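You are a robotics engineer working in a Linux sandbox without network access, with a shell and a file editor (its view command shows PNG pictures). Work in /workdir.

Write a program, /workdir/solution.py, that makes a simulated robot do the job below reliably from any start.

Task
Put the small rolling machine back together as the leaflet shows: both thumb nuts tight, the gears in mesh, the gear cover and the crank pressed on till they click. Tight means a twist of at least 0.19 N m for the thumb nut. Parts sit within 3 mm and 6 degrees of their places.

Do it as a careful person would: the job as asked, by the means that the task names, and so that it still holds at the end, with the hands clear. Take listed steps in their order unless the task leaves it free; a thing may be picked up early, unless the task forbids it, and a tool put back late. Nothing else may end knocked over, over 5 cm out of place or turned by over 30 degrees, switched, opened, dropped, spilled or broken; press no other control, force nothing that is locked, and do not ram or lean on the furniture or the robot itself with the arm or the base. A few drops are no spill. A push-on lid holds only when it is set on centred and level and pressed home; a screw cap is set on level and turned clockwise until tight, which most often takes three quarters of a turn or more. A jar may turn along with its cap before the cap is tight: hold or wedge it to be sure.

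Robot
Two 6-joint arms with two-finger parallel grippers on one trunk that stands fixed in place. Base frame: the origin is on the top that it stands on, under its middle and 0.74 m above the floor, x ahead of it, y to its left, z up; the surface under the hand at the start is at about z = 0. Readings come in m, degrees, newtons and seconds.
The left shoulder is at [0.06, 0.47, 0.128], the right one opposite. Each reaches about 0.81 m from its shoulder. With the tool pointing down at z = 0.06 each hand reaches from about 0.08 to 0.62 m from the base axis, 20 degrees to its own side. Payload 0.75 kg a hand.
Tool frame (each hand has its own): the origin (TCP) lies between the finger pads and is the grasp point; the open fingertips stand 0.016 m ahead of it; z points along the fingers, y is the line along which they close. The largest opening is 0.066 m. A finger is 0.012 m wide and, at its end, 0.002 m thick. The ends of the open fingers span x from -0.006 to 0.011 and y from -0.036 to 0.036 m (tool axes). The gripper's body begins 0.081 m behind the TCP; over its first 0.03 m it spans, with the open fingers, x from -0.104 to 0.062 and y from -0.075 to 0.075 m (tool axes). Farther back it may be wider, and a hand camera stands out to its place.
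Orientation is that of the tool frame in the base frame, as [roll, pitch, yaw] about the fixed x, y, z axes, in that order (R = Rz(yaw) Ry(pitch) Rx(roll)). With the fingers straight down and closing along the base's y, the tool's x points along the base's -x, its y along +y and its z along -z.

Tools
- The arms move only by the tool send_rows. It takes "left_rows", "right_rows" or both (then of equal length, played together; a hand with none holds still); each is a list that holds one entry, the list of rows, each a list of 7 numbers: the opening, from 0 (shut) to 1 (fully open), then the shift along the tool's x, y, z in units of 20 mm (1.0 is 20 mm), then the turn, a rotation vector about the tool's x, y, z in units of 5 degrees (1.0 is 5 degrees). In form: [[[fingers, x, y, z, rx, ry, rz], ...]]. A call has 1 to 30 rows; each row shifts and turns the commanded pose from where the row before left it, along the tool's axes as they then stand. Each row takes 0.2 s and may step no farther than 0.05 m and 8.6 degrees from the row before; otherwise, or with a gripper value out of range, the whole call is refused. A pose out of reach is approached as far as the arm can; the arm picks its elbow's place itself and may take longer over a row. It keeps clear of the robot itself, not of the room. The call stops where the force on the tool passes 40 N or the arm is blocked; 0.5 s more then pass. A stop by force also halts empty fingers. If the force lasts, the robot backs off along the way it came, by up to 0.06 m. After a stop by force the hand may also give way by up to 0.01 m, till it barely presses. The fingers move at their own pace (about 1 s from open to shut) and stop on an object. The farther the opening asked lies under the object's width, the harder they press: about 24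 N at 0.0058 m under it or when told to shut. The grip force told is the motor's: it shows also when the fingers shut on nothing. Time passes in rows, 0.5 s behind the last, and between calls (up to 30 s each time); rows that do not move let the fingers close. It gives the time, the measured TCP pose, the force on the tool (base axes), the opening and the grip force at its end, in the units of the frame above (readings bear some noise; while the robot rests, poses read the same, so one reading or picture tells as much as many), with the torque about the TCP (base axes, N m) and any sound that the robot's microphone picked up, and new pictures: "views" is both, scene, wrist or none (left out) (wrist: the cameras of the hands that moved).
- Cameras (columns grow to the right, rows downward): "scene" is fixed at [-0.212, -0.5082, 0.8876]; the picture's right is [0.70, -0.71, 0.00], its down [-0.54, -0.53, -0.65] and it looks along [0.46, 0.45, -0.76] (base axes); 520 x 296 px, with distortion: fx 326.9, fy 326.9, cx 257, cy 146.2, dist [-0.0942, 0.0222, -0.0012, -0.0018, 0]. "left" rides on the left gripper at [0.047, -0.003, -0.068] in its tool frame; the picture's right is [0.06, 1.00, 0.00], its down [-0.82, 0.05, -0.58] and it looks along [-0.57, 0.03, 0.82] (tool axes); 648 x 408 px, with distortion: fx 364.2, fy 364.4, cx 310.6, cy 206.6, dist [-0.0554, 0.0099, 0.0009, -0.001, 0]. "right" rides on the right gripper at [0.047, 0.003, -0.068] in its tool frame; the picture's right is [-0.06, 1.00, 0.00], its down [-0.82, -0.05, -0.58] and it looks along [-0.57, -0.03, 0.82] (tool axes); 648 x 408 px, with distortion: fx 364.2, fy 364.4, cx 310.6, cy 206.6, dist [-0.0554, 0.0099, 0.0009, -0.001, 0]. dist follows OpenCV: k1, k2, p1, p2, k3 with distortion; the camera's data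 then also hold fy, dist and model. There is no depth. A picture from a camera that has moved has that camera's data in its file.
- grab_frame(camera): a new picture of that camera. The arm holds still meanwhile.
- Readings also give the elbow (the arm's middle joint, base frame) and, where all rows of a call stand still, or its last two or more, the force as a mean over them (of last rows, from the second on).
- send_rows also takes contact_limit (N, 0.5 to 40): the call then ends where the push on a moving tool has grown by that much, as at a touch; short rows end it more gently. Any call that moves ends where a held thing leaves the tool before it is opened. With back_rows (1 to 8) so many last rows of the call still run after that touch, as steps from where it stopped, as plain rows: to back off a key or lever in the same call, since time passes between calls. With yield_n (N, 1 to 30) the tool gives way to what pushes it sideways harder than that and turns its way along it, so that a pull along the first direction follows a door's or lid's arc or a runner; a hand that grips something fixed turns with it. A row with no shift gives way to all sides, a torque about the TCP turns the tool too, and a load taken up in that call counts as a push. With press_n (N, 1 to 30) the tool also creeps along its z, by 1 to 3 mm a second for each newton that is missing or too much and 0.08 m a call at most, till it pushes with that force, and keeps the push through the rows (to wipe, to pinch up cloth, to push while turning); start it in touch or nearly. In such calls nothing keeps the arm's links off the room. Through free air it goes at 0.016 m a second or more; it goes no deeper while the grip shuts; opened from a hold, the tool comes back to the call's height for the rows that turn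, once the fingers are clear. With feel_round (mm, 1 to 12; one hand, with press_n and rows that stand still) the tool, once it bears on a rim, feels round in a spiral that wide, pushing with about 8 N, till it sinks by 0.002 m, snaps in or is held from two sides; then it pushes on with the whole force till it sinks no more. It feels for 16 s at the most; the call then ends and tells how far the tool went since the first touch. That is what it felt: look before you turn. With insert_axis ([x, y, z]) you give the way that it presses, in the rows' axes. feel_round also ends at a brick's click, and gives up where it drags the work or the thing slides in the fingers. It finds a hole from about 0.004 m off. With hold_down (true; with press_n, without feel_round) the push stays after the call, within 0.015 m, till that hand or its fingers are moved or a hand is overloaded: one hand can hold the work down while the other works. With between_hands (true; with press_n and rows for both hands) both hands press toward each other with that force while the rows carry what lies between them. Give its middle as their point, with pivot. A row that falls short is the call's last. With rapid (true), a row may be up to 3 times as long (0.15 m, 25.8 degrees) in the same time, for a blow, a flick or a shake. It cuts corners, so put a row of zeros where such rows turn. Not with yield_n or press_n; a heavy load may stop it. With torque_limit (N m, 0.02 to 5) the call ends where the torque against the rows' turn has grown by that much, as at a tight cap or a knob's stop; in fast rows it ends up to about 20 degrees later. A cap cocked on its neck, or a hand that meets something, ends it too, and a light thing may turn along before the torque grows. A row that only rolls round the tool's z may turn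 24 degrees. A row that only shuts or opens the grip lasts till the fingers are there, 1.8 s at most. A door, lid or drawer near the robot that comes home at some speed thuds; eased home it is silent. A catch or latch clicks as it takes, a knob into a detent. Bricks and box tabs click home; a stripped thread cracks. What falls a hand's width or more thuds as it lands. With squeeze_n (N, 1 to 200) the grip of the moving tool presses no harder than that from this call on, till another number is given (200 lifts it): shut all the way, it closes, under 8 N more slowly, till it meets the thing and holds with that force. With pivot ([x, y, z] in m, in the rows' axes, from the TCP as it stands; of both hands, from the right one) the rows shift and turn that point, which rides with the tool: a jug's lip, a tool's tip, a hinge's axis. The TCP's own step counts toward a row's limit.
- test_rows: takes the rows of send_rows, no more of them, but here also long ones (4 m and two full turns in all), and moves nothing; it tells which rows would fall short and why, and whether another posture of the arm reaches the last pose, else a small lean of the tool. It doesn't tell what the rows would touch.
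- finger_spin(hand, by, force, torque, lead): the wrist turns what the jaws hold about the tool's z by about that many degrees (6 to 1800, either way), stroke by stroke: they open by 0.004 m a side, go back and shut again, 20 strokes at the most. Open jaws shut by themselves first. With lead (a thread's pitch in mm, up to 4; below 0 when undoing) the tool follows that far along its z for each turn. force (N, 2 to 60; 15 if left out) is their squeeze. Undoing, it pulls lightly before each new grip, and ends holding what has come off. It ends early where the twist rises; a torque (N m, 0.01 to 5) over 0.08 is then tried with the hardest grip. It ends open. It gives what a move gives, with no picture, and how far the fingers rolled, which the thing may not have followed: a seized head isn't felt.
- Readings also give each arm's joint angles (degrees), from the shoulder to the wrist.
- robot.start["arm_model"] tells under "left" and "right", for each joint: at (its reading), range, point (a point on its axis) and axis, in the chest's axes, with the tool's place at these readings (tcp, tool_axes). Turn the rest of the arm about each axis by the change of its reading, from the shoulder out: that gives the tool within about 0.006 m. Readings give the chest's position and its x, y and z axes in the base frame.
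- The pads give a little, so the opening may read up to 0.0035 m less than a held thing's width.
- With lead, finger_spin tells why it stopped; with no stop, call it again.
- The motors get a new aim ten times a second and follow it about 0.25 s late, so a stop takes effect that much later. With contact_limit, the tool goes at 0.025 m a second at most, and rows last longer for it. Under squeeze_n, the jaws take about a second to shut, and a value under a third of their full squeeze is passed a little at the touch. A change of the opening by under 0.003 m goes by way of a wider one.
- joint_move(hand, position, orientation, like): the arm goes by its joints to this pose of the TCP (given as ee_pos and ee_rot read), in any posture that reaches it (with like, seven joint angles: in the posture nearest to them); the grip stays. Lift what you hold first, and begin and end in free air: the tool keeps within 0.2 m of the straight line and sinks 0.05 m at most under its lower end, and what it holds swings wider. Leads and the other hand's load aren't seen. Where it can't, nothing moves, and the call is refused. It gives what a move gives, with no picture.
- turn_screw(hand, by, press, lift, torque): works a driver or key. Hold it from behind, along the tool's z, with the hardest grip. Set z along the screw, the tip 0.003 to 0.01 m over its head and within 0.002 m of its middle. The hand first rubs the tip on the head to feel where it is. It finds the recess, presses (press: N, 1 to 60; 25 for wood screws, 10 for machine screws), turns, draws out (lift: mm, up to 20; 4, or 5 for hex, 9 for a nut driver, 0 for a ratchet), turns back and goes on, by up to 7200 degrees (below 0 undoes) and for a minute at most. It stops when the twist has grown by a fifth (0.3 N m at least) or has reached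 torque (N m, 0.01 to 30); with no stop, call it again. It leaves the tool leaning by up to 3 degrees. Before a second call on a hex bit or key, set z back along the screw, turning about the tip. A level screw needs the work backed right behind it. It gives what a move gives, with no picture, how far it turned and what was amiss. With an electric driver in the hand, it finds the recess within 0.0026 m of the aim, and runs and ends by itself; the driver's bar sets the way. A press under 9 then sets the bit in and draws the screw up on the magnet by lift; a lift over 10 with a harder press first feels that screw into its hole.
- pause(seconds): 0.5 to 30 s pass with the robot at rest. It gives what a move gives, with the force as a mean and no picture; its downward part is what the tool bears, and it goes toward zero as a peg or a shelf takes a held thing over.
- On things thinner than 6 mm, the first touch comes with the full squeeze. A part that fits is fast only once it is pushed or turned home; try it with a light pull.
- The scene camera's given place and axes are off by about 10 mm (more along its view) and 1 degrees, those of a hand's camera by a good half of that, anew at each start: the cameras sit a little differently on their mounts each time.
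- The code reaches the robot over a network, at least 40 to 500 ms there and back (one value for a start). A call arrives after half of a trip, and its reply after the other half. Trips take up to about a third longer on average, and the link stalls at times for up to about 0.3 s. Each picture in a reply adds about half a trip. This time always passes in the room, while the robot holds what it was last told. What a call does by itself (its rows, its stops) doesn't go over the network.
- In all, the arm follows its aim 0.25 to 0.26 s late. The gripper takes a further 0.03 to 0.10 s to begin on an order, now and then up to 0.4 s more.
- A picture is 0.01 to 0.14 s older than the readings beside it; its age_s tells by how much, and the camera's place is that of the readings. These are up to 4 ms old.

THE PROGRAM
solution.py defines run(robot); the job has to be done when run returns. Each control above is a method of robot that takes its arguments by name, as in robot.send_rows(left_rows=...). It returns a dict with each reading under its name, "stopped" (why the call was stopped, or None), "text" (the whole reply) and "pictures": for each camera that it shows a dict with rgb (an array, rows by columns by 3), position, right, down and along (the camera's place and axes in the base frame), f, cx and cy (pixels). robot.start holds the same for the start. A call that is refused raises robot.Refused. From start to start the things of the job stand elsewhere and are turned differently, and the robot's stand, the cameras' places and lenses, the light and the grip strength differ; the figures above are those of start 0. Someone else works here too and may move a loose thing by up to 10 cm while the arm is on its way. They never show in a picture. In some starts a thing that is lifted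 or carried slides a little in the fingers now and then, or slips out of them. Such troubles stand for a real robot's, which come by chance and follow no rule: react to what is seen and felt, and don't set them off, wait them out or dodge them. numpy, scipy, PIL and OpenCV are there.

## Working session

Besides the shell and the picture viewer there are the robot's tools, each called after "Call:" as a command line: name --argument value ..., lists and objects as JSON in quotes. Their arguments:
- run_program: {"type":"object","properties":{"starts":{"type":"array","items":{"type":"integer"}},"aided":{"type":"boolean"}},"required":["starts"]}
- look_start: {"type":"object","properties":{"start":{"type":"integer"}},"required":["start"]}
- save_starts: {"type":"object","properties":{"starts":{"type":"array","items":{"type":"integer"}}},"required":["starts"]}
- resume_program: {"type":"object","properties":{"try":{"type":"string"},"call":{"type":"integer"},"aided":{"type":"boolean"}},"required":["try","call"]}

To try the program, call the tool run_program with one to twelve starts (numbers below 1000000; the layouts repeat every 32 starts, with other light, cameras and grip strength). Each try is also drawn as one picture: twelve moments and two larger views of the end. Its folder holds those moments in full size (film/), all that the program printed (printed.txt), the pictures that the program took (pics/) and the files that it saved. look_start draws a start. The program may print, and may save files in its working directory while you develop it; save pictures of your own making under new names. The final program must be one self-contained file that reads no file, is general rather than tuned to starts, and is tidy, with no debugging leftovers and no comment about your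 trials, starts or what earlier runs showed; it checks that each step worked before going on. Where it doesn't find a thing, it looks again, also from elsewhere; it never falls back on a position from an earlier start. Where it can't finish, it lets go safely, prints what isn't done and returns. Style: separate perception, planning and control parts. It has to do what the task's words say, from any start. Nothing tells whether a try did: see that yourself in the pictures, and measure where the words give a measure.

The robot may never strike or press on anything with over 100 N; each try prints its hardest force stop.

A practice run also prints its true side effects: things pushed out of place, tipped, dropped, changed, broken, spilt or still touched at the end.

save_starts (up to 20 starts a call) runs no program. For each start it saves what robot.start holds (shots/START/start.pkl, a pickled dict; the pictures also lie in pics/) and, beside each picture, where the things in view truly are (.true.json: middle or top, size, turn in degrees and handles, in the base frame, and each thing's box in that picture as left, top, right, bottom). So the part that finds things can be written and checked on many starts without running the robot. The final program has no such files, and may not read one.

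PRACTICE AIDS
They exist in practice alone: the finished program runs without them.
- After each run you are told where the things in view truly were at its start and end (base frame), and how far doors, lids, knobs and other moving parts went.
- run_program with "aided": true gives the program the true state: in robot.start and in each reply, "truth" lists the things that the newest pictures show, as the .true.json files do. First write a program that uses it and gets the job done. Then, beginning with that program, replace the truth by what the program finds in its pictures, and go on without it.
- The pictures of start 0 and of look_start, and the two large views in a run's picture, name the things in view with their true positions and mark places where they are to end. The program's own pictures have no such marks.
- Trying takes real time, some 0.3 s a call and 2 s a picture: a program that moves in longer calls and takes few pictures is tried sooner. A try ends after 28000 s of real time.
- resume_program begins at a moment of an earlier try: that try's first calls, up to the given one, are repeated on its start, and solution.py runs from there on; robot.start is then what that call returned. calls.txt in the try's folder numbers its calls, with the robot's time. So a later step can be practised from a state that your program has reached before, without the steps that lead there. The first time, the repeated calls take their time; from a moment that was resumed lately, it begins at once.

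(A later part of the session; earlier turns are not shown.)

```bash
cd /workdir; cat src/i_arm.py src/j_crew.py
```

```text
# ---------------------------------------------------------------------------
# Control: one arm
# ---------------------------------------------------------------------------

FULL_OPENING = 0.066


class Dropped(Trouble):
    """A part has left the fingers."""

    def __init__(self, part):
        super().__init__("the %s slipped out of the fingers" % part.shape.name)
        self.part = part


class Arm:
    """Moves an arm by its joints, allowing for their friction, and takes its pictures."""

    PLAY = np.array([0.35, 0.48, 0.41, 0.16, 0.12, 0.33]) * DEG
    STILL = np.array([0.1, 0.1, 0.13, 0.1, 0.1, 0.15]) * DEG

    def __init__(self, robot, side):
        self.robot, self.side = robot, side
        shoulder = np.add(robot.start["chest position"], robot.start["arm_model"][side]["point"][1])
        self.chain = Chain(side, shoulder)
        self.read(robot.start)
        self.mount = inv(self.chain.forward(self.q)) @ Picture(robot.start["pictures"][side]).pose
        self.aim, self.aim_known, self.drift, self.grip = self.q, False, np.zeros(6), 1.0
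        self.load, self.last_picture, self.latched = None, None, False

    def read(self, reply):
        self.reply = reply
        R = Rotation.from_euler("xyz", reply[self.side + "_ee_rot"], degrees=True).as_matrix()
        rough = np.delete(reply[self.side + "_joint angles"], 2) * DEG
        q = self.chain.inverse(pose(R, reply[self.side + "_ee_pos"]))
        self.q = q if q is not None and np.abs(q - rough).max() < DEG else rough
        self.opening = reply[self.side + "_opening"]
        self.force = np.array(reply[self.side + "_contact_force"])
        self.torque = np.array(reply[self.side + "_wrist_torque"])

    @property
    def tool(self):
        return self.chain.true_pose(self.q)

    @property
    def held(self):
        """The load where it is now."""
        return Thing(self.load.shape, self.tool @ self.load.pose)

    def bias(self, q):
        """How far a joint's aim must lie from it to bear the arm's weight."""
        upper, _, hand = self.chain.levers(q)
        prior = [0, -0.68 - 0.5 * upper - 0.4 * hand, -0.47 - 0.7 * upper + 0.6 * hand, 0, 0.2 * upper - hand, 0]
        return np.array(prior) * DEG + self.drift

    def take_aim(self, aim):
        """Give the arm an aim outright, so that the rows go on from a known one; tells whether it took it."""
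        T = self.chain.forward(aim)
        angles = Rotation.from_matrix(T[:3, :3]).as_euler("xyz", degrees=True)
        try:
            self.read(self.robot.joint_move(hand=self.side, position=T[:3, 3].tolist(), orientation=angles.tolist(),
                                            like=list(self.reply[self.side + "_joint angles"])))
        except self.robot.Refused:
            return False
        self.aim, self.aim_known, self.drift = aim, True, np.zeros(6)
        return True

    def draw_in(self):
        """Take a first aim, a little up and with the elbow well bent."""
        here = self.chain.forward(self.q)
        for back in (0.0, 0.03, 0.06, 0.09, 0.12):
            inward = unit((self.chain.shoulder - here[:3, 3]) * [1, 1, 0])
            aim = self.chain.inverse(pose(p=0.025 * Z + back * inward) @ here)
            if aim is not None and aim[2] > 45 * DEG and self.take_aim(aim):
                return

    def rows_along(self, aims, pace):
        rows, last = [], self.aim
        for q in aims:
            n = 1
            while True:
                poses = [self.chain.forward(last + (q - last) * i / n) for i in range(n + 1)]
                steps = np.array([untwist(inv(A) @ B) for A, B in zip(poses, poses[1:])])
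                excess = max(norm(steps[:, :3]).max() / pace, norm(steps[:, 3:]).max() / (8.3 * DEG))
                if excess <= 1:
                    break
                n = max(n + 1, int(n * excess))
            for i, step in enumerate(steps):
                row = np.r_[self.grip, step[:3] / 0.02, step[3:] / (5 * DEG)]
                rows.append((row.tolist(), last + (q - last) * (i + 1) / n))
            last = q
        return rows

    def send(self, aims, pace=0.04, **options):
        """Send the joints through these aims; tells why the arm stopped, if it did."""
        rows = self.rows_along(aims, pace)
        for first in range(0, len(rows), 30):
            batch = rows[first:first + 30]
            self.read(self.robot.send_rows(**{self.side + "_rows": [[row for row, _ in batch]]}, **options))
            stopped = self.reply["stopped"] or ("out of reach" if "out of reach" in self.reply["text"] else None)
            self.aim, self.aim_known = (self.q, False) if stopped else (batch[-1][1], self.aim_known)
            for sound in re.findall(r"\b(?:snap|click|pop)\b", self.reply["text"]):
                self.latched = sound != "pop"
            if self.load and self.opening < 0.4 * HANDLING[self.load.shape].width * MM:
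                part, self.load = self.held, None
                raise Dropped(part)
            if stopped:
                return stopped
        return None

    def follow(self, path, free=True, **options):
        """Go through joint readings, with the aim ahead of each joint by its friction."""
        aims, last, sense = [], self.q, np.zeros(6)
        for q in path:
            moves = np.abs(q - last) > self.STILL
            sense = np.where(moves, np.sign(q - last), sense)
            aims.append(q + self.bias(q) + sense * self.PLAY)
            last = np.where(moves, q, last)
        stopped = self.send(aims + aims[-1:], **options)
        if free and not stopped:
            lead = self.aim - self.q - self.bias(self.q)
            expected = np.where(sense != 0, sense * self.PLAY, np.clip(lead, -self.PLAY, self.PLAY))
            self.drift = np.clip(self.drift + 0.55 * (lead - expected), -2.5 * DEG, 2.5 * DEG)
        return stopped

    def joints_for(self, T):
        q = self.chain.joints_for(T)
        if q is None:
            raise Trouble("a pose is out of reach")
        return q

    def move(self, T, pace=0.012, **options):
        """Move the tool straight to a pose."""
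        A = self.tool
        n = int(max(norm(T[:3, 3] - A[:3, 3]) / (0.8 * pace), norm(untwist(inv(A) @ T)[3:]) / (6 * DEG))) + 1
        return self.follow([self.joints_for(blend(A, T, (i + 1) / n)) for i in range(n)], **options)

    def settle(self, T, across=0.9 * MM, up=1.0 * MM, turn=0.6 * DEG, point=(0, 0, 0), tries=6, free=True):
        """Repeat a move until a point of the tool is near enough; the demand eases with each try."""
        for n in range(tries):
            miss, ease = apply(T, point) - apply(self.tool, point), 1 + 0.12 * n
            if norm(miss[:2]) < across * ease and abs(miss[2]) < up * ease \
                    and norm(untwist(inv(T) @ self.tool)[3:]) < turn * ease:
                break
            self.follow([self.joints_for(T)], free)

    def set_fingers(self, opening, **options):
        self.grip = float(np.clip(opening / FULL_OPENING, 0, 1))
        self.send([self.aim] * 2, **options)

    def let_go(self):
        """Open the fingers a little; gives the load as it was left."""
        part, self.load = self.held, None
        self.set_fingers(self.opening + RELEASE)
        return part

    def see_load(self, picture, others=(), fresh=False):
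        """Find how the load sits in the fingers now."""
        shape, place = self.load.shape, self.load.pose
        closing = unit(Y - place[1, 2] * place[:3, 2])
        pinch = inv(place) @ pose(np.c_[np.cross(closing, place[:3, 2]), closing, place[:3, 2]], PAD)
        turn = 3 if shape in (GEAR, CRANK) else 0.5
        tight = (1, 0.3, 1, 0.4, 0.7, turn) if fresh else (0.4, 0.1, 0.5, 0.1, 0.2, turn / 3)
        fit = track(picture, shape, self.tool @ place, spread_about(pinch, *tight),
                    spread_about(pinch, 2, 0.3, 3, 0.4, 3, turn), others)
        if fit.support > 0.45:
            self.load.pose = inv(self.tool) @ fit.pose
        return fit.support > 0.45

    def picture(self):
        self.send([self.aim], views="wrist")
        picture = self.last_picture = Picture(self.reply["pictures"][self.side])
        picture.pose, picture.joints = self.tool @ self.mount, self.q
        picture.mask_fingers(self.mount, self.opening)
        return picture

    def preview(self, q):
        """The last picture's frame, moved to where the camera stands at these joints."""
        picture = copy.copy(self.last_picture)
        picture.pose = self.chain.true_pose(q) @ self.mount
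        return picture


# ---------------------------------------------------------------------------
# Control: both arms at the bench, moving about and looking
# ---------------------------------------------------------------------------

class Crew:
    """The two arms, of which one works at a time while the other stands aside."""

    def __init__(self, robot):
        self.left, self.right = self.arms = Arm(robot, "left"), Arm(robot, "right")
        self.bench = Bench([arm.chain.shoulder for arm in self.arms])
        self.active = None

    def other(self, arm):
        return self.right if arm is self.left else self.left

    @staticmethod
    def parked(arm):
        return arm.joints_for(tool_frame([0.32, 0.43 * arm.chain.sign, 0.28], -0.15 * arm.chain.sign))

    def space(self, arm, *skip, hand=None):
        """The room that an arm has once the other one stands aside: as it is, or with this bare hand."""
        other = self.other(arm)
        aside = arm_points(other.chain, self.parked(other) if self.active is other else other.q)
        return Space(arm.chain, np.vstack([self.bench.points(*skip), aside]), self.bench.wall, self.bench.floor,
                     hand or hand_shape(round(arm.opening / MM)), None if hand else arm.load)

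    def go(self, arm, q):
        if self.active is self.other(arm):
            self.park(self.active)
        self.active = arm
        for _ in range(3):
            space = self.space(arm)
            route = space.route(arm.q, q, 14 * MM) or space.route(arm.q, q, 5 * MM)
            if route is None:
                raise Trouble("there is no free way for the %s arm" % arm.side)
            stopped = arm.follow(route)
            if not stopped:
                if not arm.aim_known and not arm.load and space.gap(q) > 15 * MM:
                    before = arm.q  #dev
                    arm.take_aim(q + arm.bias(q) - arm.drift)
                    say("retook aim", (before - q) / DEG, (arm.q - q) / DEG)  #dev
                return
            say("go stopped", stopped)  #dev
            arm.move(shift(z=0.02) @ arm.tool)
        raise Trouble("the %s arm is held up: %s" % (arm.side, stopped))

    def park(self, arm):
        self.go(arm, self.parked(arm))
        self.active = None

    def look(self, arm, target, distance, bearing=0.0, slant=0.3, screens=()):
        """A picture of a target; None if the arm has no view of it."""
        q = plan_view(self.space(arm), screens, arm.mount, target, distance, bearing, slant)
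        if q is None:
            return None
        self.go(arm, q)
        return arm.picture()

    def sweep(self, coverage, take_in, enough, most):
        """Take the views of a coverage in turn until enough has been seen, or so many were taken."""
        while most and coverage.views:
            gain, arm, q = coverage.next_view(self.active)
            if enough(gain):
                return
            if self.space(arm).gap(q) > 18 * MM:
                self.go(arm, q)
                picture = arm.picture()
                take_in(picture)
                coverage.add(picture, self.bench.things())
                say("sweep", arm.side, "%.3f" % gain)  #dev
                most -= 1

    def look_for(self, shape, near, known, pictures=(), most=30):
        """Search the table for a thing, first round a likely place."""
        search, cells = Search({shape: 1}, resting, known), table_cells()
        for picture in pictures:
            search.add(picture)
        for arm in self.arms:
            if not arm.load:
                arm.set_fingers(FULL_OPENING)
            arm.picture()
        coverage = Coverage(cells, np.exp(-norm((cells - near)[:, :2]) / 0.09), self.arms)
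        self.sweep(coverage, search.add, lambda _: not search.missing(0.3), most)
        if search.missing():
            raise Trouble("the %s is lost" % shape.name)
        return search.found()[0]

    def find_machine(self):
        """The machine is not where it was: search for it from a safe height."""
        bench, machine = self.bench, self.bench.machine
        bench.floor = bench.FOG
        found = self.look_for(machine.shape, machine.middle, bench.things(machine))
        machine.pose, bench.floor = upright(found.pose[:3, 3] * [1, 1, 0], yaw_of(found.pose)), 0.0
        say("FOUND machine", six(machine.pose))  #dev


def table_cells():
    """Points all over the part of the table that the arms can work on."""
    cells = sheet_of(np.arange(-0.08, 0.56, 0.015), np.arange(-0.42, 0.7, 0.015)).reshape(-1, 3)
    return cells[norm(np.abs(cells) - [0.06, 0.47, 0]) > 0.11]


def resting(shape):
    """The ways in which a thing may rest; the first is that in which it is laid out."""
    return [shift(z=PLATE_REST), np.eye(4)] if shape is PLATE else [np.eye(4)]


class Survey:
    """The first look round: calibrates both arms, finds the parts and maps the table."""

    VIEWS = (0.3, 0, 0.2), (0.3, 1.4, 0.5), (0.3, -1.4, 0.5), (0.3, 3.1, 0.4), (0.3, 0, 0.55), (0.27, 0, 0)

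    def __init__(self, crew):
        self.crew, self.bench = crew, crew.bench
        self.pictures = {arm: [] for arm in crew.arms}

    def run(self):
        crew = self.crew
        for arm in (crew.right, crew.left):
            arm.draw_in()
        crew.park(crew.right)
        for arm in crew.arms:
            self.find_mount(arm)
        self.calibrate(crew.left, HOUSING, np.array([0.24, 0.12, 0]))
        plate = self.find_landmark(crew.left, PLATE, np.array([0.34, -0.04, 0]), rough=False)
        self.align(plate, self.calibrate(crew.right, PLATE, plate[:3, 3]))
        self.take_stock()

    @staticmethod
    def find_mount(arm):
        shots = []
        for opening in (0.03, 0.008, FULL_OPENING):
            arm.set_fingers(opening)
            arm.picture()
            shots.append((Picture(arm.reply["pictures"][arm.side]), arm.opening))
        arm.mount = fit_mount(shots, arm.mount)

    def find_landmark(self, arm, shape, near, rough):
        """The pose of a large thing, looked for round a likely place."""
        cells, found = table_cells(), []

        def take_in(picture):
            found.extend(fit for fit in sightings(Overhead(picture), shape, resting(shape)[0], rough=rough)
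                         if fit.support > 0.75)

        self.crew.sweep(Coverage(cells, np.exp(-norm(cells - near) / 0.06), [arm]), take_in, lambda _: found, 12)
        if not found:
            raise Trouble("the %s was not found" % shape.name)
        return upright(found[0].pose[:3, 3] * [1, 1, 0], yaw_of(found[0].pose)) @ resting(shape)[0]

    def calibrate(self, arm, shape, near):
        """Learn an arm's errors from views all round one thing; gives that thing's pose."""
        mount = arm.mount
        for attempt in range(3):
            arm.mount, arm.chain.offsets, arm.chain.sag = mount, np.zeros(6), np.zeros(3)
            calibration = Calibration(arm.chain, mount, self.find_landmark(arm, shape, near, rough=True))
            pictures = []
            for distance, bearing, slant in self.VIEWS:
                landmark = Thing(shape, calibration.landmark())
                picture = self.crew.look(arm, landmark.middle * [1, 1, 0.6], distance + 0.03 * (shape is PLATE),
                                         bearing + 0.6 * attempt, slant)
                if picture and calibration.take_in(picture, shape):
                    arm.mount = calibration.mount()
                    pictures.append(picture)
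            if calibration.agreeing >= 5 - (attempt > 0):
                self.pictures[arm] = pictures
                say("calibrated", arm.side, len(pictures), calibration.x[:9] / DEG, np.round(calibration.misses, 0))  #dev
                return calibration.landmark()
        raise Trouble("the %s arm could not be calibrated" % arm.side)

    def align(self, by_left, by_right):
        """Correct both waists so that the arms agree on where one thing lies."""
        left, right = (np.cross(Z, T[:3, 3] - arm.chain.shoulder)[:2] for arm, T in zip(self.crew.arms, (by_left, by_right)))
        turns = np.linalg.solve(np.c_[left, -right], (by_right - by_left)[:2, 3])
        say("align", turns / DEG, "yaw left", wrap(yaw_of(by_left) + turns[0] - yaw_of(by_right) - turns[1], np.pi) / DEG)  #dev
        if np.abs(turns).max() < 4.5 * DEG:
            for arm, turn in zip(self.crew.arms, turns):
                arm.chain.offsets = arm.chain.offsets - arm.chain.sign * turn * np.eye(6)[0]

    def take_stock(self):
        crew, bench = self.crew, self.bench
        search, pictures = Search(LOOSE, lambda shape: resting(shape)[:1]), []
        cells = table_cells()
        cells = np.vstack([cells, cells[(cells[:, 1] > 0.1) & (cells[:, 1] < 0.58) & (cells[:, 0] > 0.05)][::2] + 0.08 * Z])
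        coverage = Coverage(cells, np.ones(len(cells)), crew.arms)

        def take_in(picture):
            search.add(picture)
            pictures.append(picture)

        for arm, earlier in self.pictures.items():
            for picture in earlier:
                picture.pose = arm.chain.true_pose(picture.joints) @ arm.mount
                take_in(picture)
                coverage.add(picture, bench.things())
        crew.sweep(coverage, take_in, lambda gain: gain < 0.02 and not search.missing(), 24)
        found = search.found()
        for thing in found:
            thing.pose = upright(thing.pose[:3, 3] * [1, 1, 0], yaw_of(thing.pose)) @ resting(thing.shape)[0]
        if HOUSING in search.missing():
            raise Trouble("the housing was not found")
        bench.machine = next(thing for thing in found if thing.shape is HOUSING)
        bench.parts = [thing for thing in found if thing.shape is not HOUSING]
        bench.fixtures += [Thing(REST, shift(z=-PLATE_REST) @ part.pose) for part in found if part.shape is PLATE]
        for _ in range(4):
            if find_rack(crew, pictures, RACKED):
                break
            crew.sweep(coverage, take_in, lambda _: False, 3)
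        else:
            raise Trouble("the rack was not found")
        for picture in pictures:
            bench.table.add(picture, bench.things())
        bench.read_map()
        bench.floor = 0.0


def find_rack(crew, pictures, racked):
    """Find the rack by the parts in it and enter both; tells whether that worked."""
    bench = crew.bench
    for guess in rack_guesses(pictures, racked):
        things = [Thing(shape, guess @ pose(p=np.array(place) * MM)) for shape, place in racked]
        picture = crew.look(crew.left, apply(guess, 0.08 * Z), 0.32, slant=0.35)
        pictures += [picture] if picture else []
        seen = []
        for thing, (_, place) in zip(things, racked):
            others = [other for other in things if other is not thing] + [Thing(RACK, guess)]
            views = sorted(pictures, key=lambda view: -view.shows(thing.skin).mean())[:3]
            fit = max((locate(view, thing.shape, thing.pose, rest_spread(thing.shape, thing.pose, 5, 1), others)
                       for view in views), key=lambda fit: fit.support * min(fit.count, 80))
            if fit.support > 0.6:
                thing.pose = upright([*fit.pose[:2, 3], thing.pose[2, 3]], yaw_of(guess))
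                seen.append((np.array(place[:2]) * MM, fit.pose[:2, 3]))
        say("rack", six(guess), len(seen))  #dev
        if len(seen) >= max(len(racked) - 1, 1):
            bench.rack = Thing(RACK, level_fit(*map(np.array, zip(*seen))) if len(seen) > 2 else guess)
            for thing in things:
                thing.pose = upright(thing.pose[:3, 3], yaw_of(bench.rack.pose))
            bench.parts += things
            return True
    return False
```

```bash
cd /workdir; cat src/k_fetch.py src/l_fit.py
```

```text
# ---------------------------------------------------------------------------
# Control: fetching parts
# ---------------------------------------------------------------------------

class Fetcher:
    """Brings a part into the hand of an arm that can take it to its goal."""

    RELAY_COST = 1.5

    def __init__(self, crew):
        self.crew, self.bench = crew, crew.bench
        self.source, self.failures = None, {}

    def fetch(self, shape, goal, twins_goal):
        """Gives the arm that then holds the part."""
        self.failures = dict.fromkeys(self.crew.arms, 0)
        for _ in range(9):
            if not any(part.shape is shape for part in self.bench.parts):
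                self.find_again(shape, self.bench.machine.middle)
            arm, part, relay = self.choose([part for part in self.bench.parts if part.shape is shape], goal, twins_goal)
            if not self.take(arm, part, relay or goal):
                self.failures[arm] += 1
            elif relay is None:
                return arm
            else:
                self.put_down(arm, relay)
        raise Trouble("the %s could not be picked up" % shape.name)

    def choose(self, parts, goal, twins_goal):
        """(arm, part, relay) for the part that suits the goal best, with an eye to where its twin has to go."""
        plans = []
        for part in parts:
            cost, arm, relay = self.plan(part, goal)
            if twins_goal and is_tall(part.shape):
                cost += sum(min(self.plan(twin, twins_goal)[0], 50) for twin in parts if twin is not part)
            plans.append((cost, arm, part, relay))
        cost, *best = min(plans, key=lambda plan: plan[0])
        if cost == np.inf:
            raise Trouble("no arm can bring the %s to its place" % parts[0].shape.name)
        return best

    def space(self, arm, part):
        return self.crew.space(arm, part, hand=hand_on(part.shape))

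    def berth_of(self, part):
        if self.bench.machine.distance(part.middle) < 8 * MM:
            return Berth(part.pose, max((LONG_TOP if part.pose[2, 3] > 0.1 else DECK) * MM + 8 * MM - part.pose[2, 3], 0))
        return Berth(part.pose, HANDLING[part.shape].lift * MM)

    def plan(self, part, goal):
        """(cost, arm, relay): who takes the part, and where it is left for the other arm, if it must be."""
        crew, shape, source = self.crew, part.shape, self.berth_of(part)
        spaces = {arm: self.space(arm, part) for arm in crew.arms}
        plans = [(plan_grip(spaces[arm], shape, source, goal)[0] + self.failures[arm], arm, None) for arm in crew.arms]
        if min(plan[0] for plan in plans) > self.RELAY_COST + 1.5 and shape in LOOSE:
            taker = min(crew.arms, key=lambda arm: softness(arm.chain, goal.pose))
            giver = crew.other(taker)
            cost, relay = plan_relay(spaces[giver], spaces[taker], shape, source, goal, self.spots(part))
            plans.append((cost + self.RELAY_COST + self.failures[giver], giver, relay))
        say("plans", shape.name, ["%.1f" % plan[0] for plan in plans])  #dev
        return min(plans, key=lambda plan: plan[0])

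    def spots(self, part):
        radius = norm(part.shape.corners[:, :2]).max()
        for margin in (0.04, 0.025, 0.012):
            spots = self.bench.table.free_spots(self.bench.things(part), radius + margin)
            spots = spots[(spots[:, 0] > 0.1) & (np.abs(spots[:, 1]) < 0.25)]
            if len(spots) > 5:
                break
        return spots

    def sees(self, picture, part, spread):
        """Correct a part's pose by a picture; tells whether it shows the part there."""
        fit = locate(picture, part.shape, part.pose, spread, self.bench.near(part))
        if fit.support < 0.5 or fit.count < 16:
            return False
        if part.shape in (BUSH, NUT, GEAR) and part.pose[2, 3] < 5 * MM:
            # The size of so small a thing tells less of its distance than the table does.
            sight = fit.pose[:3, 3] - picture.pose[:3, 3]
            fit.pose[:3, 3] += 0.65 * (part.pose[2, 3] - fit.pose[2, 3]) * sight / sight[2]
        part.pose = fit.pose
        return True

    def sight(self, arm, part):
        """Look at a part from near by; if it is not there, search for it and tell so."""
        shape, pictures = part.shape, []
        top = apply(part.pose, [0, 0, shape.bounds[1, 2] - 5 * MM])
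        arm.set_fingers(FULL_OPENING)
        for distance, bearing, across in ((0.15, 0, 5), (0.2, 1, 9), (0.2, -1, 9)):
            picture = self.crew.look(arm, top, distance + 0.03 * (shape is PLATE), bearing + self.failures[arm] // 2, 0.4,
                                     self.bench.near(part))
            if picture:
                if self.sees(picture, part, rest_spread(shape, part.pose, across, 1.5, 1.5 if is_tall(shape) else 0.3)):
                    return True
                pictures.append(picture)
        if pictures:
            say("MISSING", shape.name)  #dev
            self.bench.parts.remove(part)
            self.find_again(shape, part.middle, pictures)
        return not pictures

    def take(self, arm, part, goal):
        """Pick a part up; tells whether the arm then holds it."""
        crew, shape, width = self.crew, part.shape, HANDLING[part.shape].width * MM
        if not self.sight(arm, part):
            return False
        self.source = self.berth_of(part)
        _, grip = plan_grip(self.space(arm, part), shape, self.source, goal)
        if grip is None:
            return False
        arm.set_fingers(width + SPARE)
        crew.go(arm, arm.joints_for(shift(z=max(clearing(shape), 0.025)) @ part.pose @ grip))
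        if not self.sees(arm.picture(), part, rest_spread(shape, part.pose, 1.4, 0.8, 0.3)):
            return False
        T = part.pose @ grip
        stopped = arm.move(shift(z=6 * MM) @ T)
        arm.settle(shift(z=6 * MM) @ T, 2 * MM, 2 * MM, DEG, PAD, 2)
        stopped = stopped or arm.move(T)
        arm.settle(T, 1.1 * MM, 0.9 * MM, 0.8 * DEG, PAD)
        if not stopped and norm(apply(arm.tool, PAD) - apply(T, PAD)) < 3.5 * MM:
            arm.set_fingers(0)
        say("pick", arm.side, shape.name, "tilt %.0f" % (np.arcsin(grip[2, 0]) / DEG), six(inv(T) @ arm.tool), "open", arm.opening, arm.reply[arm.side + "_grasp_force"], arm.force)  #dev
        if not -3.5 * MM < arm.opening - width < 2.5 * MM:
            arm.set_fingers(width + SPARE)
            arm.move(shift(z=clearing(shape)) @ T)
            arm.aim_known = False
            return False
        astray = untwist(inv(arm.tool) @ T) * [1, 0, 1, 0, 1, shape is CRANK]
        arm.load = Thing(shape, twist(astray) @ inv(grip))
        self.bench.parts.remove(part)
        arm.move(shift(z=self.source.rise) @ arm.tool)
        arm.see_load(arm.picture(), fresh=True)
        return True

    def put_down(self, arm, berth):
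        """Stand the load on a berth and enter it as a part that waits."""
        shape = arm.load.shape
        options = place_options(self.crew.space(arm, hand=hand_on(shape)), shape, inv(arm.load.pose), berth)
        place = options[0][1] if options else berth.pose
        self.crew.go(arm, arm.joints_for(shift(z=berth.rise) @ place @ inv(arm.load.pose)))
        arm.see_load(arm.picture())
        T = place @ inv(arm.load.pose)
        arm.move(shift(z=berth.rise) @ T)
        arm.settle(shift(z=berth.rise) @ T, point=arm.load.pose[:3, 3], up=3 * MM, tries=3)
        arm.move(shift(z=-1.5 * MM) @ T, pace=0.005, free=False)
        part = arm.let_go()
        part.pose = upright([*part.pose[:2, 3], place[2, 3]], yaw_of(part.pose))
        self.bench.parts.append(part)
        arm.move(shift(z=max(clearing(shape), 0.025)) @ arm.tool)

    def find_again(self, shape, near, pictures=()):
        """Look for a part that has been moved or dropped, and enter it."""
        self.bench.parts.append(self.crew.look_for(shape, near, self.bench.things(), pictures))
        say("FOUND", shape.name, six(self.bench.parts[-1].pose))  #dev


# ---------------------------------------------------------------------------
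# Control: setting a part into the machine
# ---------------------------------------------------------------------------

def machine_spread(machine, across, up, lean, turn):
    return spread_about([0, 0, machine.shape.points[:, 2].mean()], across, across, up, lean, lean, turn)


def see_machine(bench, picture, hiding):
    """Correct the machine's pose by a picture; tells whether it shows the machine there."""
    machine, others = bench.machine, hiding + bench.near(bench.machine)
    middle = machine.shape.points.mean(0)
    level = upright([*apply(machine.pose, middle)[:2], middle[2]], yaw_of(machine.pose)) @ pose(p=-middle)
    fit = track(picture, machine.shape, level, machine_spread(machine, 1, 0.7, 0.2, 0.4),
                machine_spread(machine, 5, 1, 0.3, 3), others)
    if fit.support > 0.55 and fit.count > 30:
        machine.pose = fit.pose
        return True
    return False


def see_fitted(picture, machine, step, yaw):
    """How a part stands off its place, as a pose in the place's frame; None if the picture does not show it."""
    place, shape = machine.pose @ step.place(yaw), step.shape
    guesses = [place @ pose(rot(lean * DEG * Y)) for lean in ((-4, -2, 0, 2, 4) if shape is WIPER else (0,))]
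    fit = max((locate(picture, shape, guess, rest_spread(shape, guess, 0.8, 4, 1), [machine]) for guess in guesses),
              key=lambda fit: fit.evidence)
    say("CHECK", shape.name, "%.2f" % fit.support, six(inv(place) @ fit.pose), fit.count)  #dev
    return inv(place) @ fit.pose if fit.support > 0.5 and fit.count > 15 else None


class Fitting:
    """Takes the part that an arm holds down through the gates of its step; heights are in mm."""

    TRIALS = [(r * np.cos(a), r * np.sin(a), turn) for r, a, turn in
              zip(np.sqrt(np.linspace(-0.6, 7, 40).clip(0)), np.arange(40) * 2.4, itertools.cycle((0, 0, 1, -1, 0)))]

    def __init__(self, crew, arm, step, yaw):
        self.crew, self.bench, self.arm, self.step, self.yaw = crew, crew.bench, arm, step, yaw
        self.top, arm.latched = step.rest + step.rise / MM, False

    def tool_at(self, height, x=0, y=0, turn=0):
        turn *= {GEAR: 4, PLATE: 0.3}.get(self.step.shape, 1) * DEG
        place = upright(np.array([self.step.x + x, y, height]) * MM, self.yaw + turn)
        return self.bench.machine.pose @ place @ inv(self.arm.load.pose)

    @property
    def height(self):
        return apply(inv(self.bench.machine.pose), self.arm.held.pose[:3, 3])[2] / MM

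    def tell(self, *words):  #dev
        say("  ", *words, six(inv(self.bench.machine.pose @ upright((self.step.x * MM, 0, 0), self.yaw)) @ self.arm.held.pose), self.arm.force)  #dev

    def run(self):
        """Set the part in; where that fails, it is lifted out of the machine again."""
        self.inspect()
        try:
            for gate in self.step.gates:
                self.pass_gate(gate)
            self.press_home()
        except Trouble:
            if self.arm.load:
                self.lift_out()
            raise

    def lift_out(self):
        self.arm.move(shift(z=max(self.top - self.height, 0) * MM) @ self.arm.tool, pace=0.006, free=False)

    def see(self):
        picture = self.arm.picture()
        self.arm.see_load(picture, [self.bench.machine])
        return see_machine(self.bench, picture, [self.arm.held])

    def inspect(self):
        """Measure part and machine in one picture from a lookout, and hover over the place."""
        crew, arm, step, machine = self.crew, self.arm, self.step, self.bench.machine
        options = place_options(crew.space(arm, hand=hand_on(step.shape)), step.shape, inv(arm.load.pose),
                                Berth(machine.pose @ step.place(self.yaw), step.rise))
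        if options:
            self.yaw = yaw_of(inv(machine.pose) @ options[0][1])
        elif not is_tall(step.shape):
            raise Trouble("the %s cannot be set in as it is held" % step.shape.name)
        lookouts = plan_inspection(crew.space(arm), arm.preview, machine, machine_spread(machine, 4, 1, 0.3, 1.5),
                                   np.array([step.x, 0, step.gates[-1]]) * MM, self.tool_at(self.top))
        for lookout, rise in itertools.islice(lookouts, 4):
            crew.go(arm, arm.joints_for(lookout))
            if self.see():
                arm.move(shift(z=rise) @ self.tool_at(self.top))
                arm.move(self.tool_at(self.top))
                return
        crew.find_machine()
        raise Trouble("the machine is not where it was")

    def look_again(self, gate, n):
        """Before a new try at a gate: the part may have given way in the fingers."""
        if gate == self.step.gates[0] and n % (4 if is_tall(self.step.shape) else 8) == 0:
            self.lift_out()
            self.inspect()
        elif not is_tall(self.step.shape):
            self.hover(gate + 3, (0, 0, 0), False, 0)
            self.see()

    def hover(self, height, trial, free, tries):
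        """Hold the part at a height over its place; tells whether it got down there."""
        T = self.tool_at(height, *trial)
        self.descend(height + 12)
        self.arm.move(T, pace=0.005, free=False)
        if self.height > height + 3.5 and self.arm.force[2] > 8:
            self.tell("NOTE blocked")  #dev
            self.arm.move(self.tool_at(self.height + 4), free=False)
            return False
        self.arm.settle(T, 0.6 * MM, 1.5 * MM, point=self.arm.load.pose[:3, 3], tries=tries, free=free)
        return True

    def descend(self, height):
        """Go down a stretch on which nothing should be in the way."""
        while self.height > height + 4:
            goal = max(height, self.height - 20)
            self.arm.move(self.tool_at(goal), pace=0.006, free=False)
            if self.height > goal + 7:
                raise Trouble("the %s is stuck on its way down" % self.step.shape.name)
            if goal == height:
                break

    def pass_gate(self, gate):
        """Peck lightly at a gate, a little to all sides if need be, until the part goes through."""
        free, through = gate == self.step.gates[0], max(gate - 3, self.step.rest + 2.3)
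        for n, trial in enumerate(self.TRIALS):
            if n:
                self.look_again(gate, n)
            if not self.hover(gate + 3, trial, free, 6 if free else 2):
                continue
            self.tell("hover")  #dev
            self.arm.move(self.tool_at(gate - 3.5, *trial), pace=0.003, free=False)
            self.tell("PECK", gate, n)  #dev
            if self.height < gate - 1.2 or self.arm.force[2] < 3:
                self.arm.move(self.tool_at(gate - 6.5, *trial), pace=0.003, free=False)
                self.tell("on")  #dev
                if self.height < through:
                    return
        raise Trouble("the %s does not go in" % self.step.shape.name)

    def press_home(self):
        arm, step = self.arm, self.step
        self.descend(step.rest + 8)
        for depth in (3, 6, 9, 13, 17, 22):
            arm.move(self.tool_at(step.rest - depth), pace=0.003, free=False)
            self.tell("seat", depth)  #dev
            if arm.latched if step.clicks else self.height < step.rest + 2 or depth > 6:
                break
        else:
            raise Trouble("the %s does not click home" % step.shape.name)
        # A light pull undoes the click, so such a part is let go while it is still pressed.
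        arm.move(shift(z=-2 * MM) @ arm.tool if step.clicks else self.tool_at(self.height + 0.5), free=False)


class NutDriver:
    """Turns a nut down its thread, stroke by stroke, and tightens it."""

    OPENING, SEATED, TIGHT = 0.031, 0.15, 0.22

    def __init__(self, crew, nut):
        self.crew, self.bench, self.nut = crew, crew.bench, nut
        plans = [(*plan_stroke(crew.space(arm, nut, hand=hand_shape(24, 7)), nut.pose), arm) for arm in crew.arms]
        _, self.grips, self.arm = min(plans, key=lambda plan: plan[0])
        say("stroke plans", ["%.1f" % plan[0] for plan in plans], self.grips and (len(self.grips), 180 - lean_of(self.grips[0]) / DEG))  #dev
        if self.grips is None:
            raise Trouble("no arm can turn the thumb nut")

    def run(self):
        arm = self.arm
        arm.set_fingers(self.OPENING + 5 * MM)
        self.crew.go(arm, arm.joints_for(shift(z=0.03) @ self.nut.pose @ self.grips[0]))
        self.see(4)
        arm.move(self.nut.pose @ self.grips[0])
        turned, tight = 0, False
        while turned < 14 * 360 * DEG and not tight:
            seated, angle = self.stroke(self.grips, torque_limit=self.SEATED)
            tight = seated and self.tighten()
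            turned += angle + 2 * np.pi * seated
        arm.move(shift(z=0.03) @ arm.tool)
        if not tight:
            raise Trouble("the thumb nut does not get tight")

    def see(self, across):
        nut = self.nut
        fit = locate(self.arm.picture(), NUT, nut.pose, rest_spread(NUT, nut.pose, across, 1, 0.1), [self.bench.machine])
        if fit.support > 0.5:
            place = np.r_[fit.pose[:2, 3], np.clip(fit.pose[2, 3], PLATE_TOP * MM, (PLATE_TOP + THREAD) * MM)]
            nut.pose = pose(nut.pose[:3, :3], place)
            say("   nut at", fit.pose[:3, 3] / MM)  #dev

    def stroke(self, grips, **limit):
        """Grip the nut, turn through these grips and go back open; gives whether the twist rose so far, and the angle."""
        arm = self.arm
        self.see(1.5)
        arm.settle(self.nut.pose @ grips[0], 0.8 * MM, 1.0 * MM, 2 * DEG, PAD * Z, 4)
        arm.set_fingers(0)
        if abs(arm.opening - HANDLING[NUT].width * MM) > 3.5 * MM:
            raise Trouble("the fingers do not find the thumb nut")
        joints, before = [arm.joints_for(self.nut.pose @ grip) for grip in grips], arm.tool
        stopped = arm.follow(joints[1:], free=False, **limit) or ""
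        angle = -yaw_of(arm.tool @ inv(before)) % (2 * np.pi)
        say("  stroke %.0f" % (angle / DEG), limit, stopped[:50], arm.torque, arm.force, arm.opening)  #dev
        arm.set_fingers(self.OPENING)
        here = np.argmin([travel(q, arm.q) for q in joints])
        arm.follow(joints[here:0:-1 if grips is self.grips else -3] + joints[:1])
        return "torque" in stopped, angle if angle < 350 * DEG else 0

    def tighten(self):
        """Turn slowly until the twist has twice been well over what is asked; tells whether it got there."""
        grips = [upright((0, 0, 0), -2.5 * DEG * k) @ self.grips[0] @ shift(-2.5 * MM) for k in range(20)]
        reached = 0
        for _ in range(6):
            reached += self.stroke(grips, torque_limit=self.TIGHT)[0]
            if reached == 2:
                # A stop twists back a little, so the last stroke runs on until the fingers slip.
                self.stroke(grips[:12])
                return True
        return False


def nudge_wiper(crew, step):
    """Push a wiper that leans outward in its slot upright with the shut fingertips."""
    machine, side = crew.bench.machine, np.sign(step.x)
    plans = [(*plan_nudge(crew.space(arm, hand=hand_shape(0)), machine.pose, side), arm) for arm in crew.arms]
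    _, poses, arm = min(plans, key=lambda plan: plan[0])
    if poses is None:
        raise Trouble("no arm can reach the wiper that leans")
    arm.set_fingers(0)
    crew.go(arm, arm.joints_for(poses[0]))
    before = machine.pose
    see_machine(crew.bench, arm.picture(), [])
    outside, beside, pushed = (machine.pose @ inv(before) @ T for T in poses)
    near = blend(beside, outside, 0.25)
    arm.move(near)
    arm.settle(near, 0.7 * MM, 2 * MM, DEG)
    for T in (beside, pushed, pushed, beside):
        arm.move(T, pace=0.002)
        say("NOTE nudge" if T is pushed else "  nudge", arm.side, apply(inv(machine.pose) @ arm.tool, [4 * MM, 0, 16 * MM]) / MM, arm.force)  #dev
    arm.move(outside)
```

```bash
cd /workdir; cat src/m_job.py x/pk.py x/dev.py x/e10.py x/e16.py tools/feas.py tools/sm.py
```

```text
# ---------------------------------------------------------------------------
# Control: the steps of the leaflet
# ---------------------------------------------------------------------------

class Job:
    def __init__(self, robot):
        self.crew = Crew(robot)
        self.bench, self.fetcher = self.crew.bench, Fetcher(self.crew)
        self.done, self.gear_turn = 0, 0.0

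    def run(self):
        Survey(self.crew).run()
        self.assemble()

    def assemble(self):
        for step in STEPS[self.done:]:
            keep(self, "step %d %s" % (self.done, step.shape.name))  #dev
            self.do(step)
            self.done += 1
            self.bench.machine.shape = machine_shape(self.done)
            if step.shape is WIPER:
                self.straighten(step)
        keep(self, "step 15 wipers")  #dev
        for step in STEPS:
            if step.shape is WIPER:
                self.straighten(step)

    def goal(self, step):
        return Berth(self.bench.machine.pose @ step.place(self.yaw_for(step)), step.rise)

    def yaw_for(self, step):
        """A part's turn in the machine; the second gear's teeth go between those of the first."""
        return TOOTH / 2 - self.gear_turn if step.shape is GEAR and step.x < 0 else 0.0

    def do(self, step):
        for _ in range(6):
            try:
                part = self.set_in(step)
            except Dropped as drop:
                say("DROPPED", step.shape.name, drop.part.middle / MM)  #dev
                self.fetcher.find_again(step.shape, drop.part.middle)
                continue
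            if part and self.sits(step, part):
                if step.shape is NUT:
                    NutDriver(self.crew, part).run()
                self.bench.parts.remove(part)
                return
        raise Trouble("the %s does not sit in its place" % step.shape.name)

    def set_in(self, step):
        """Fetch a part, set it into the machine and let go of it; gives the part, or None if it was put back."""
        twins = [self.goal(later) for later in STEPS[self.done + 1:] if later.shape is step.shape]
        arm = self.fetcher.fetch(step.shape, self.goal(step), twins[0] if twins else None)
        for _ in range(3):
            try:
                Fitting(self.crew, arm, step, self.yaw_for(step)).run()
                break
            except Dropped:
                raise
            except Trouble:
                say("NOTE", short_trace())  #dev
                continue
        else:
            self.fetcher.put_down(arm, self.fetcher.source)
            return None
        part = arm.let_go()
        self.bench.parts.append(part)
        arm.move(shift(z=max(clearing(step.shape), step.rise if step.rise < 0.06 else 0)) @ arm.tool)
        return part

    def measure(self, step, yaw):
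        """How a part stands off its place, from a look across the machine; None if it is not seen there."""
        crew, machine, arm = self.crew, self.bench.machine, self.crew.active
        arm.set_fingers(FULL_OPENING)
        across = wrap(yaw_of(machine.pose) + np.pi / 2 - yaw_to(arm.chain.shoulder - machine.middle), np.pi)
        for bearing in across + np.array([0, np.pi, 0.7, -0.7]):
            middle = Thing(step.shape, machine.pose @ step.place(yaw)).middle
            picture = crew.look(arm, middle, 0.24 if is_tall(step.shape) else 0.18, bearing, 0.7)
            if picture and see_machine(self.bench, picture, []):
                off = see_fitted(picture, Thing(machine_shape(self.done, step), machine.pose), step, yaw)
                if off is not None:
                    return off
        return None

    def sits(self, step, part):
        """Look whether a part sits in its place, and note where it is."""
        shape, machine = step.shape, self.bench.machine
        yaw, fast = yaw_of(inv(machine.pose) @ part.pose), self.crew.active.latched or not step.clicks
        off = self.measure(step, yaw)
        if off is None:
            return not self.lies_about(part) and fast
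        part.pose = machine.pose @ step.place(yaw) @ off
        if shape is GEAR and step.x > 0:
            self.gear_turn = yaw + yaw_of(off)
        if shape is CRANK and abs(yaw + yaw_of(off)) > 4 * DEG:
            return False
        return fast and off[2, 3] < (2.5 if shape is PLATE else 4) * MM

    def lies_about(self, part):
        """Whether a part that was felt to go home but is not seen there lies on the table; it is then entered there."""
        try:
            part.pose = self.crew.look_for(part.shape, part.middle, self.bench.things(part), most=6).pose
        except Trouble:
            return False
        return True

    def straighten(self, step):
        """A wiper can stay leaning outward in its slot; it is then pushed upright."""
        for _ in range(4):
            off = self.measure(step, 0.0)
            if off is None or np.sign(step.x) * apply(off, WIPER.bounds.mean(0))[0] < 2 * MM:
                return
            nudge_wiper(self.crew, step)
        raise Trouble("a wiper does not stay upright")

    def stand_clear(self):
        """Put back what a hand still holds, and move it away from the machine."""
        for arm in self.crew.arms:
            if arm.load:
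                self.fetcher.put_down(arm, self.fetcher.source)
        if self.crew.active:
            self.crew.park(self.crew.active)


def run(robot):
    job = Job(robot)
    for stage in (job.run, job.stand_clear):
        try:
            stage()
        except Exception as trouble:
            left = [step.shape.name for step in STEPS[job.done:]]
            print("Stopped: %s. Not fitted: %s." % (trouble, ", ".join(left) or "nothing"))
import pickle,io,types
def _shapes():
    d={v.name:v for v in list(globals().values()) if isinstance(v,Shape)}
    for k in range(len(STEPS)+1): machine_shape(k).key=f'machine{k}';d[f'machine{k}']=machine_shape(k)
    for k in range(len(STEPS)+1):
        for i,t in enumerate(STEPS): machine_shape(k,t).key=f'machine{k}-{i}';d[f'machine{k}-{i}']=machine_shape(k,t)
    return d
SHAPES=_shapes()
def key(sh): return getattr(sh,'key',sh.name)
class Pk(pickle.Pickler):
    def persistent_id(s,o):
        if isinstance(o,Shape): return ('shape',key(o)) if key(o) in SHAPES else ('none',0)
        if isinstance(o,type) and globals().get(o.__name__) is o and o.__module__==Shape.__module__: return ('class',o.__name__)
        if type(o).__name__=='Tap': return ('robot',0)
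        if isinstance(o,Step): return ('step',[i for i,t in enumerate(STEPS) if t is o][0])
    def reducer_override(s,o):
        if isinstance(o,Picture): return (object.__new__,(Picture,),{k:(v.astype(np.uint8) if k=='free' else v) for k,v in o.__dict__.items() if k in('size','focal','centre','lens','pose','free','joints')})
        if isinstance(o,Arm): return (object.__new__,(Arm,),o.__dict__|dict(reply={k:v for k,v in o.reply.items() if k!='pictures'}))
        return NotImplemented
def dump(o,path):
    import gzip
    with gzip.open(path,'wb',1) as f: Pk(f).dump(o)
def load(path,robot=None):
    import gzip
    class U(pickle.Unpickler):
        def persistent_load(s,p): return SHAPES[p[1]] if p[0]=='shape' else globals()[p[1]] if p[0]=='class' else robot if p[0]=='robot' else STEPS[p[1]] if p[0]=='step' else None
    o=U(gzip.open(path,'rb')).load()
    if isinstance(o[0],Job):
        o[0].fetcher.failures=dict.fromkeys(o[0].crew.arms,0)
        for a in o[0].crew.arms: a.__dict__.setdefault('latched',False)
    return o
import time,os,traceback
cv2.setNumThreads(1)
np.set_printoptions(precision=2,suppress=True,linewidth=220)
LOGF=open('log.txt','w');T0=time.time();TAP=[None];SHOTS=[];VERB=[0]
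def say(*a): print(TAP[0].n if TAP[0] else 0,*a,file=LOGF,flush=True)
class Tap:
    def __init__(s,robot): s.r=robot;s.start=robot.start;s.Refused=robot.Refused;s.n=0;s.truth=list(robot.start.get('truth',[]));TAP[0]=s;s.clock=0
    def __getattr__(s,k):
        f=getattr(s.r,k)
        def g(**kw):
            d=f(**kw);s.n+=1;s.clock=d.get('clock',s.clock)
            if d.get('truth'): s.truth=d['truth']
            extra=[l for l in d['text'].split('\n') if not l.startswith(('clock','left_','right_','chest','left joints','right joints','stops so far','hardest press'))]
            if extra: say('   #',k,' | '.join(extra)[:400])
            return d
        return g
def six(D): return np.r_[D[:3,3]/MM,rotvec(D[:3,:3])/DEG]
_send=Arm.send
def send(s,aims,*a,**k):
    q0=s.q;c0=s.aim;r=_send(s,aims,*a,**k)
    if VERB[0]: say('    ',s.side[0],len(aims),'daim',(aims[-1]-c0)/DEG,'dq',(s.q-q0)/DEG,'lead',(s.aim-s.q)/DEG,'p',s.tool[:3,3]/MM,'F',s.force)
    return r
Arm.send=send
_picture=Arm.picture
def picture(s):
    p=_picture(s);d=s.reply['pictures'][s.side];p.shot=dict(i=len(SHOTS),data={k:v for k,v in d.items() if k!='rgb'},jpg=cv2.imencode('.jpg',p.rgb,[1,96,cv2.IMWRITE_JPEG_SAMPLING_FACTOR,cv2.IMWRITE_JPEG_SAMPLING_FACTOR_444])[1],q=s.q,side=s.side,pose=p.pose,tool=s.tool,opening=s.opening,n=s.robot.n,truth=s.robot.truth,fits=[],tag='');SHOTS.append(p.shot);return p
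Arm.picture=picture
_locate=locate;QUIET=('sightings','<genexpr>','fit_mount')
def locate(p,shape,guess,spread,others=()):
    f=_locate(p,shape,guess,spread,others);who=sys._getframe(1).f_code.co_name
    if who=='track': return f
    if hasattr(p,'shot') and who not in QUIET:
        p.shot['fits'].append((key(shape),guess,f.pose,spread,[(key(t.shape),t.pose) for t in others]));p.shot['tag']=who
        say('   loc',p.shot['i'],who,key(shape),round(f.support,2),f.count,six(inv(guess)@f.pose).round(1))
    return f
import sys
def keep(obj,name):
    dump((obj,TAP[0].n,TAP[0].truth),f'state_{TAP[0].n}.gz');say('STATE',name,'clock %.0f wall %.0f cpu %.0f'%(TAP[0].clock,time.time()-T0,time.process_time()))
def finish():
    import resource;pickle.dump(SHOTS,open('shots.pkl','wb'));say('END clock %.0f wall %.0f cpu %.0f MB %.0f'%(TAP[0].clock,time.time()-T0,time.process_time(),resource.getrusage(0).ru_maxrss/1024))
def true_pose(t): return upright([*t['centre'][:2],t['foot_top_z'][0]],t['yaw']*DEG)@shift(-.0327*(t['name']=='crank'))
_track=track
def track(p,shape,guess,tight,wide,others=()):
    f=_track(p,shape,guess,tight,wide,others);who=sys._getframe(1).f_code.co_name
    if hasattr(p,'shot'):
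        p.shot['fits'].append((key(shape),guess,f.pose,(tight,wide),[(key(t.shape),t.pose) for t in others]));p.shot['tag']=who
        say('   trk',p.shot['i'],who,key(shape),round(f.support,2),f.count,six(inv(guess)@f.pose).round(1))
    return f
def short_trace():
    e=sys.exc_info();return repr(e[1])+' @ '+' < '.join('%s:%d'%(f.name,f.lineno) for f in traceback.extract_tb(e[2])[::-1])
def run(robot):
    if RESUME:
        job,n,truth=load(RESUME,Tap(robot));TAP[0].n=n
        for a in job.crew.arms: a.read(robot.start)
    else: job=Job(Tap(robot))
    try:
        job.assemble() if RESUME else job.run()
        say('RESULT done')
    except Exception:
        say('RESULT failed at',job.done,short_trace());keep(job,'failed')
    try: job.stand_clear()
    except Exception: say('CLEAR',short_trace())
    finish()
RESUME=None
def run(robot):
    job=Job(Tap(robot));crew=job.crew;bench=job.bench;rng=np.random.default_rng(int(abs(robot.start['left_ee_pos'][0])*1e4))
    Survey(crew).run();keep(job,'surveyed')
    for i in rng.permutation(len(STEPS)):
        step=STEPS[i];shape=step.shape
        try:
            arm=job.fetcher.fetch(shape,job.goal(step),None);m=bench.machine
            o=place_options(crew.space(arm,hand=hand_on(shape)),shape,inv(arm.load.pose),job.goal(step))
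            q=arm.joints_for(shift(z=step.rise)@o[0][1]@inv(arm.load.pose));way=[arm.q]+crew.space(arm).route(arm.q,q,10*MM)
            L=np.r_[0,np.cumsum([travel(a,b) for a,b in zip(way,way[1:])])];u=rng.uniform(0.05,.95)*L[-1];k=np.searchsorted(L,u)
            arm.follow(way[1:k]+[way[k-1]+(way[k]-way[k-1])*(u-L[k-1])/(L[k]-L[k-1])]);at=arm.held.middle;arm.load=None
            arm.set_fingers(FULL_OPENING);arm.send([arm.aim]*10);arm.move(shift(z=.02)@arm.tool) 
            crew.park(arm);arm.send([arm.aim],views='both')
            old=[t.middle for t in bench.things()]
            c=[t for t in TAP[0].truth if t['name']==shape.name and min(norm(np.array(t['centre'])-p) for p in old)>.012]
            if not c:
                p=crew.look(arm,at*[1,1,0],.35,0,.1)
                c=[t for t in TAP[0].truth if t['name']==shape.name and min(norm(np.array(t['centre'])-p) for p in old)>.012]
            say('FELL',shape.name,'from',at/MM,c and {k:v for k,v in c[0].items() if k!='name'})
            if not c: continue
            t=c[0];ce=np.array(t['centre']);r=max(t['size'])/2/MM*.8
            bench.fixtures.append(Thing(Shape('x').cylinder(min(r,35),-8,max(t['foot_top_z'][1]-ce[2],.005)/MM),pose(p=ce)))
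            for view in ((.2,0,.35),(.2,1.5,.7),(.33,0,.1)):
                a=min(crew.arms,key=lambda a:norm(a.chain.shoulder-ce))
                p=crew.look(a,ce,view[0]+.05*is_tall(shape),*view[1:])
                if p: p.shot['fell']=t;p.shot['tag']='fell'
        except Exception: say('NOTE',short_trace())
    keep(job,'end');finish()
# offline: plan every step of the job from surveyed states: feas.py 037 [more prefixes]
exec(open('/workdir/tools/ld.py').read())
def first(d):
    f=sorted(glob.glob(d+'/state_*.gz'),key=lambda s:int(s.split('_')[-1][:-3]));return f[0] if f else None
def feas(path):
    job,n,tr=load(path);crew=job.crew;b=job.bench;f=job.fetcher;o=[];t0=time.time()
    if job.done or b.machine is None or b.rack is None: return 'no survey'
    for a in crew.arms: a.q=crew.parked(a)
    crew.active=None
    for step in STEPS:
        parts=[p for p in b.parts if p.shape is step.shape];goal=job.goal(step);tw=[job.goal(l) for l in STEPS[job.done+1:] if l.shape is step.shape]
        if not parts: o.append('?')
        else:
            try:
                arm,part,relay=f.choose(parts,goal,tw[0] if tw else None)
                c,g=plan_grip(f.space(arm,part),step.shape,f.berth_of(part),relay or goal);t=arm.side[0].upper()+'%d'%round(np.arcsin(g[2,0])/DEG)
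                if relay:
                    c2,g=plan_grip(f.space(crew.other(arm),part),step.shape,relay,goal);t+='>%d'%round(np.arcsin(g[2,0])/DEG);c=max(c,c2)
                o.append(t+('(%.0f)'%c if c>3 else ''))
            except Trouble: o.append('XXX');part=parts[0]
            b.parts.remove(part)
        if step.shape is NUT:
            nut=Thing(NUT,goal.pose);pl=[(*plan_stroke(crew.space(a,hand=hand_shape(24,7)),nut.pose),a) for a in crew.arms];c,g,a=min(pl,key=lambda p:p[0])
            o.append('[XXX]' if g is None else '[%s%d/%d]'%(a.side[0],len(g),round(180-lean_of(g[0])/DEG)))
        job.done+=1;b.machine.shape=machine_shape(job.done)
    for side in (1,-1):
        c=[plan_nudge(crew.space(a,hand=hand_shape(0)),b.machine.pose,side)[0] for a in crew.arms];o.append('n%.1f'%min(c))
    return 'w%.0f '%(b.wall/MM)+' '.join(o)+' %.0fs'%(time.time()-t0)
if __name__=='__main__':
    for d in sorted(sum((glob.glob('/workdir/runs/%s*'%a) for a in sys.argv[1:]),[])):
        if first(d): print(d[14:],feas(first(d)),flush=True)
# compact summary of runs: sm.py 034
import re,sys,glob
for d in sorted(glob.glob('/workdir/runs/%s*'%sys.argv[1])):
    out=[];pe={};st=0
    for l in open(d+'/log.txt'):
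        w=l.split()
        if len(w)<2: continue
        def flush():
            global st
            if pe: out.append('p'+','.join('%s:%d'%kv for kv in pe.items() if kv[1]>1)) if max(pe.values())>1 else None;pe.clear()
            if st: out.append('s%d'%st);st=0
        if w[1]=='STATE' and w[2]=='step': flush();out.append('|'+w[3])
        elif w[1]=='PECK': pe[w[2]]=pe.get(w[2],0)+1
        elif w[1]=='stroke' and w[2]!='plans': st+=1
        elif w[1]=='pick': flush();out.append(w[2][0].upper()+('' if w[w.index('tilt')+1] in('0','-0') else w[w.index('tilt')+1]))
        elif w[1] in('MISSING','DROPPED','FOUND','CLEAR','NOTE'): flush();out.append(w[1]+'@'+w[0] if w[1]!='NOTE' else '<'+' '.join(w[2:])+'@'+w[0]+'>')
        elif w[1]=='CHECK':
            n=[float(x) for x in re.findall(r'-?\d+\.\d*',l)]
            if n[0]<.6 or abs(n[3])>1.5: flush();out.append('chk(%.2f,%.1f)'%(n[0],n[3]))
        elif w[1]=='#' and ('stopped' in l or 'leant' in l or 'thud' in l or 'reach' in l) and 'torque grew' not in l: flush();out.append('#'+('thud' if 'thud' in l else 'leant' if 'leant' in l else 'reach' if 'reach' in l else 'stop')+'@'+w[0])
        elif w[1]=='RESULT': flush();out.append('=> '+' '.join(w[2:])[:200])
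        elif w[1]=='END': out.append(' '.join([w[0]]+w[2:]))
    print(d.split('/')[-1],' '.join(out))
```

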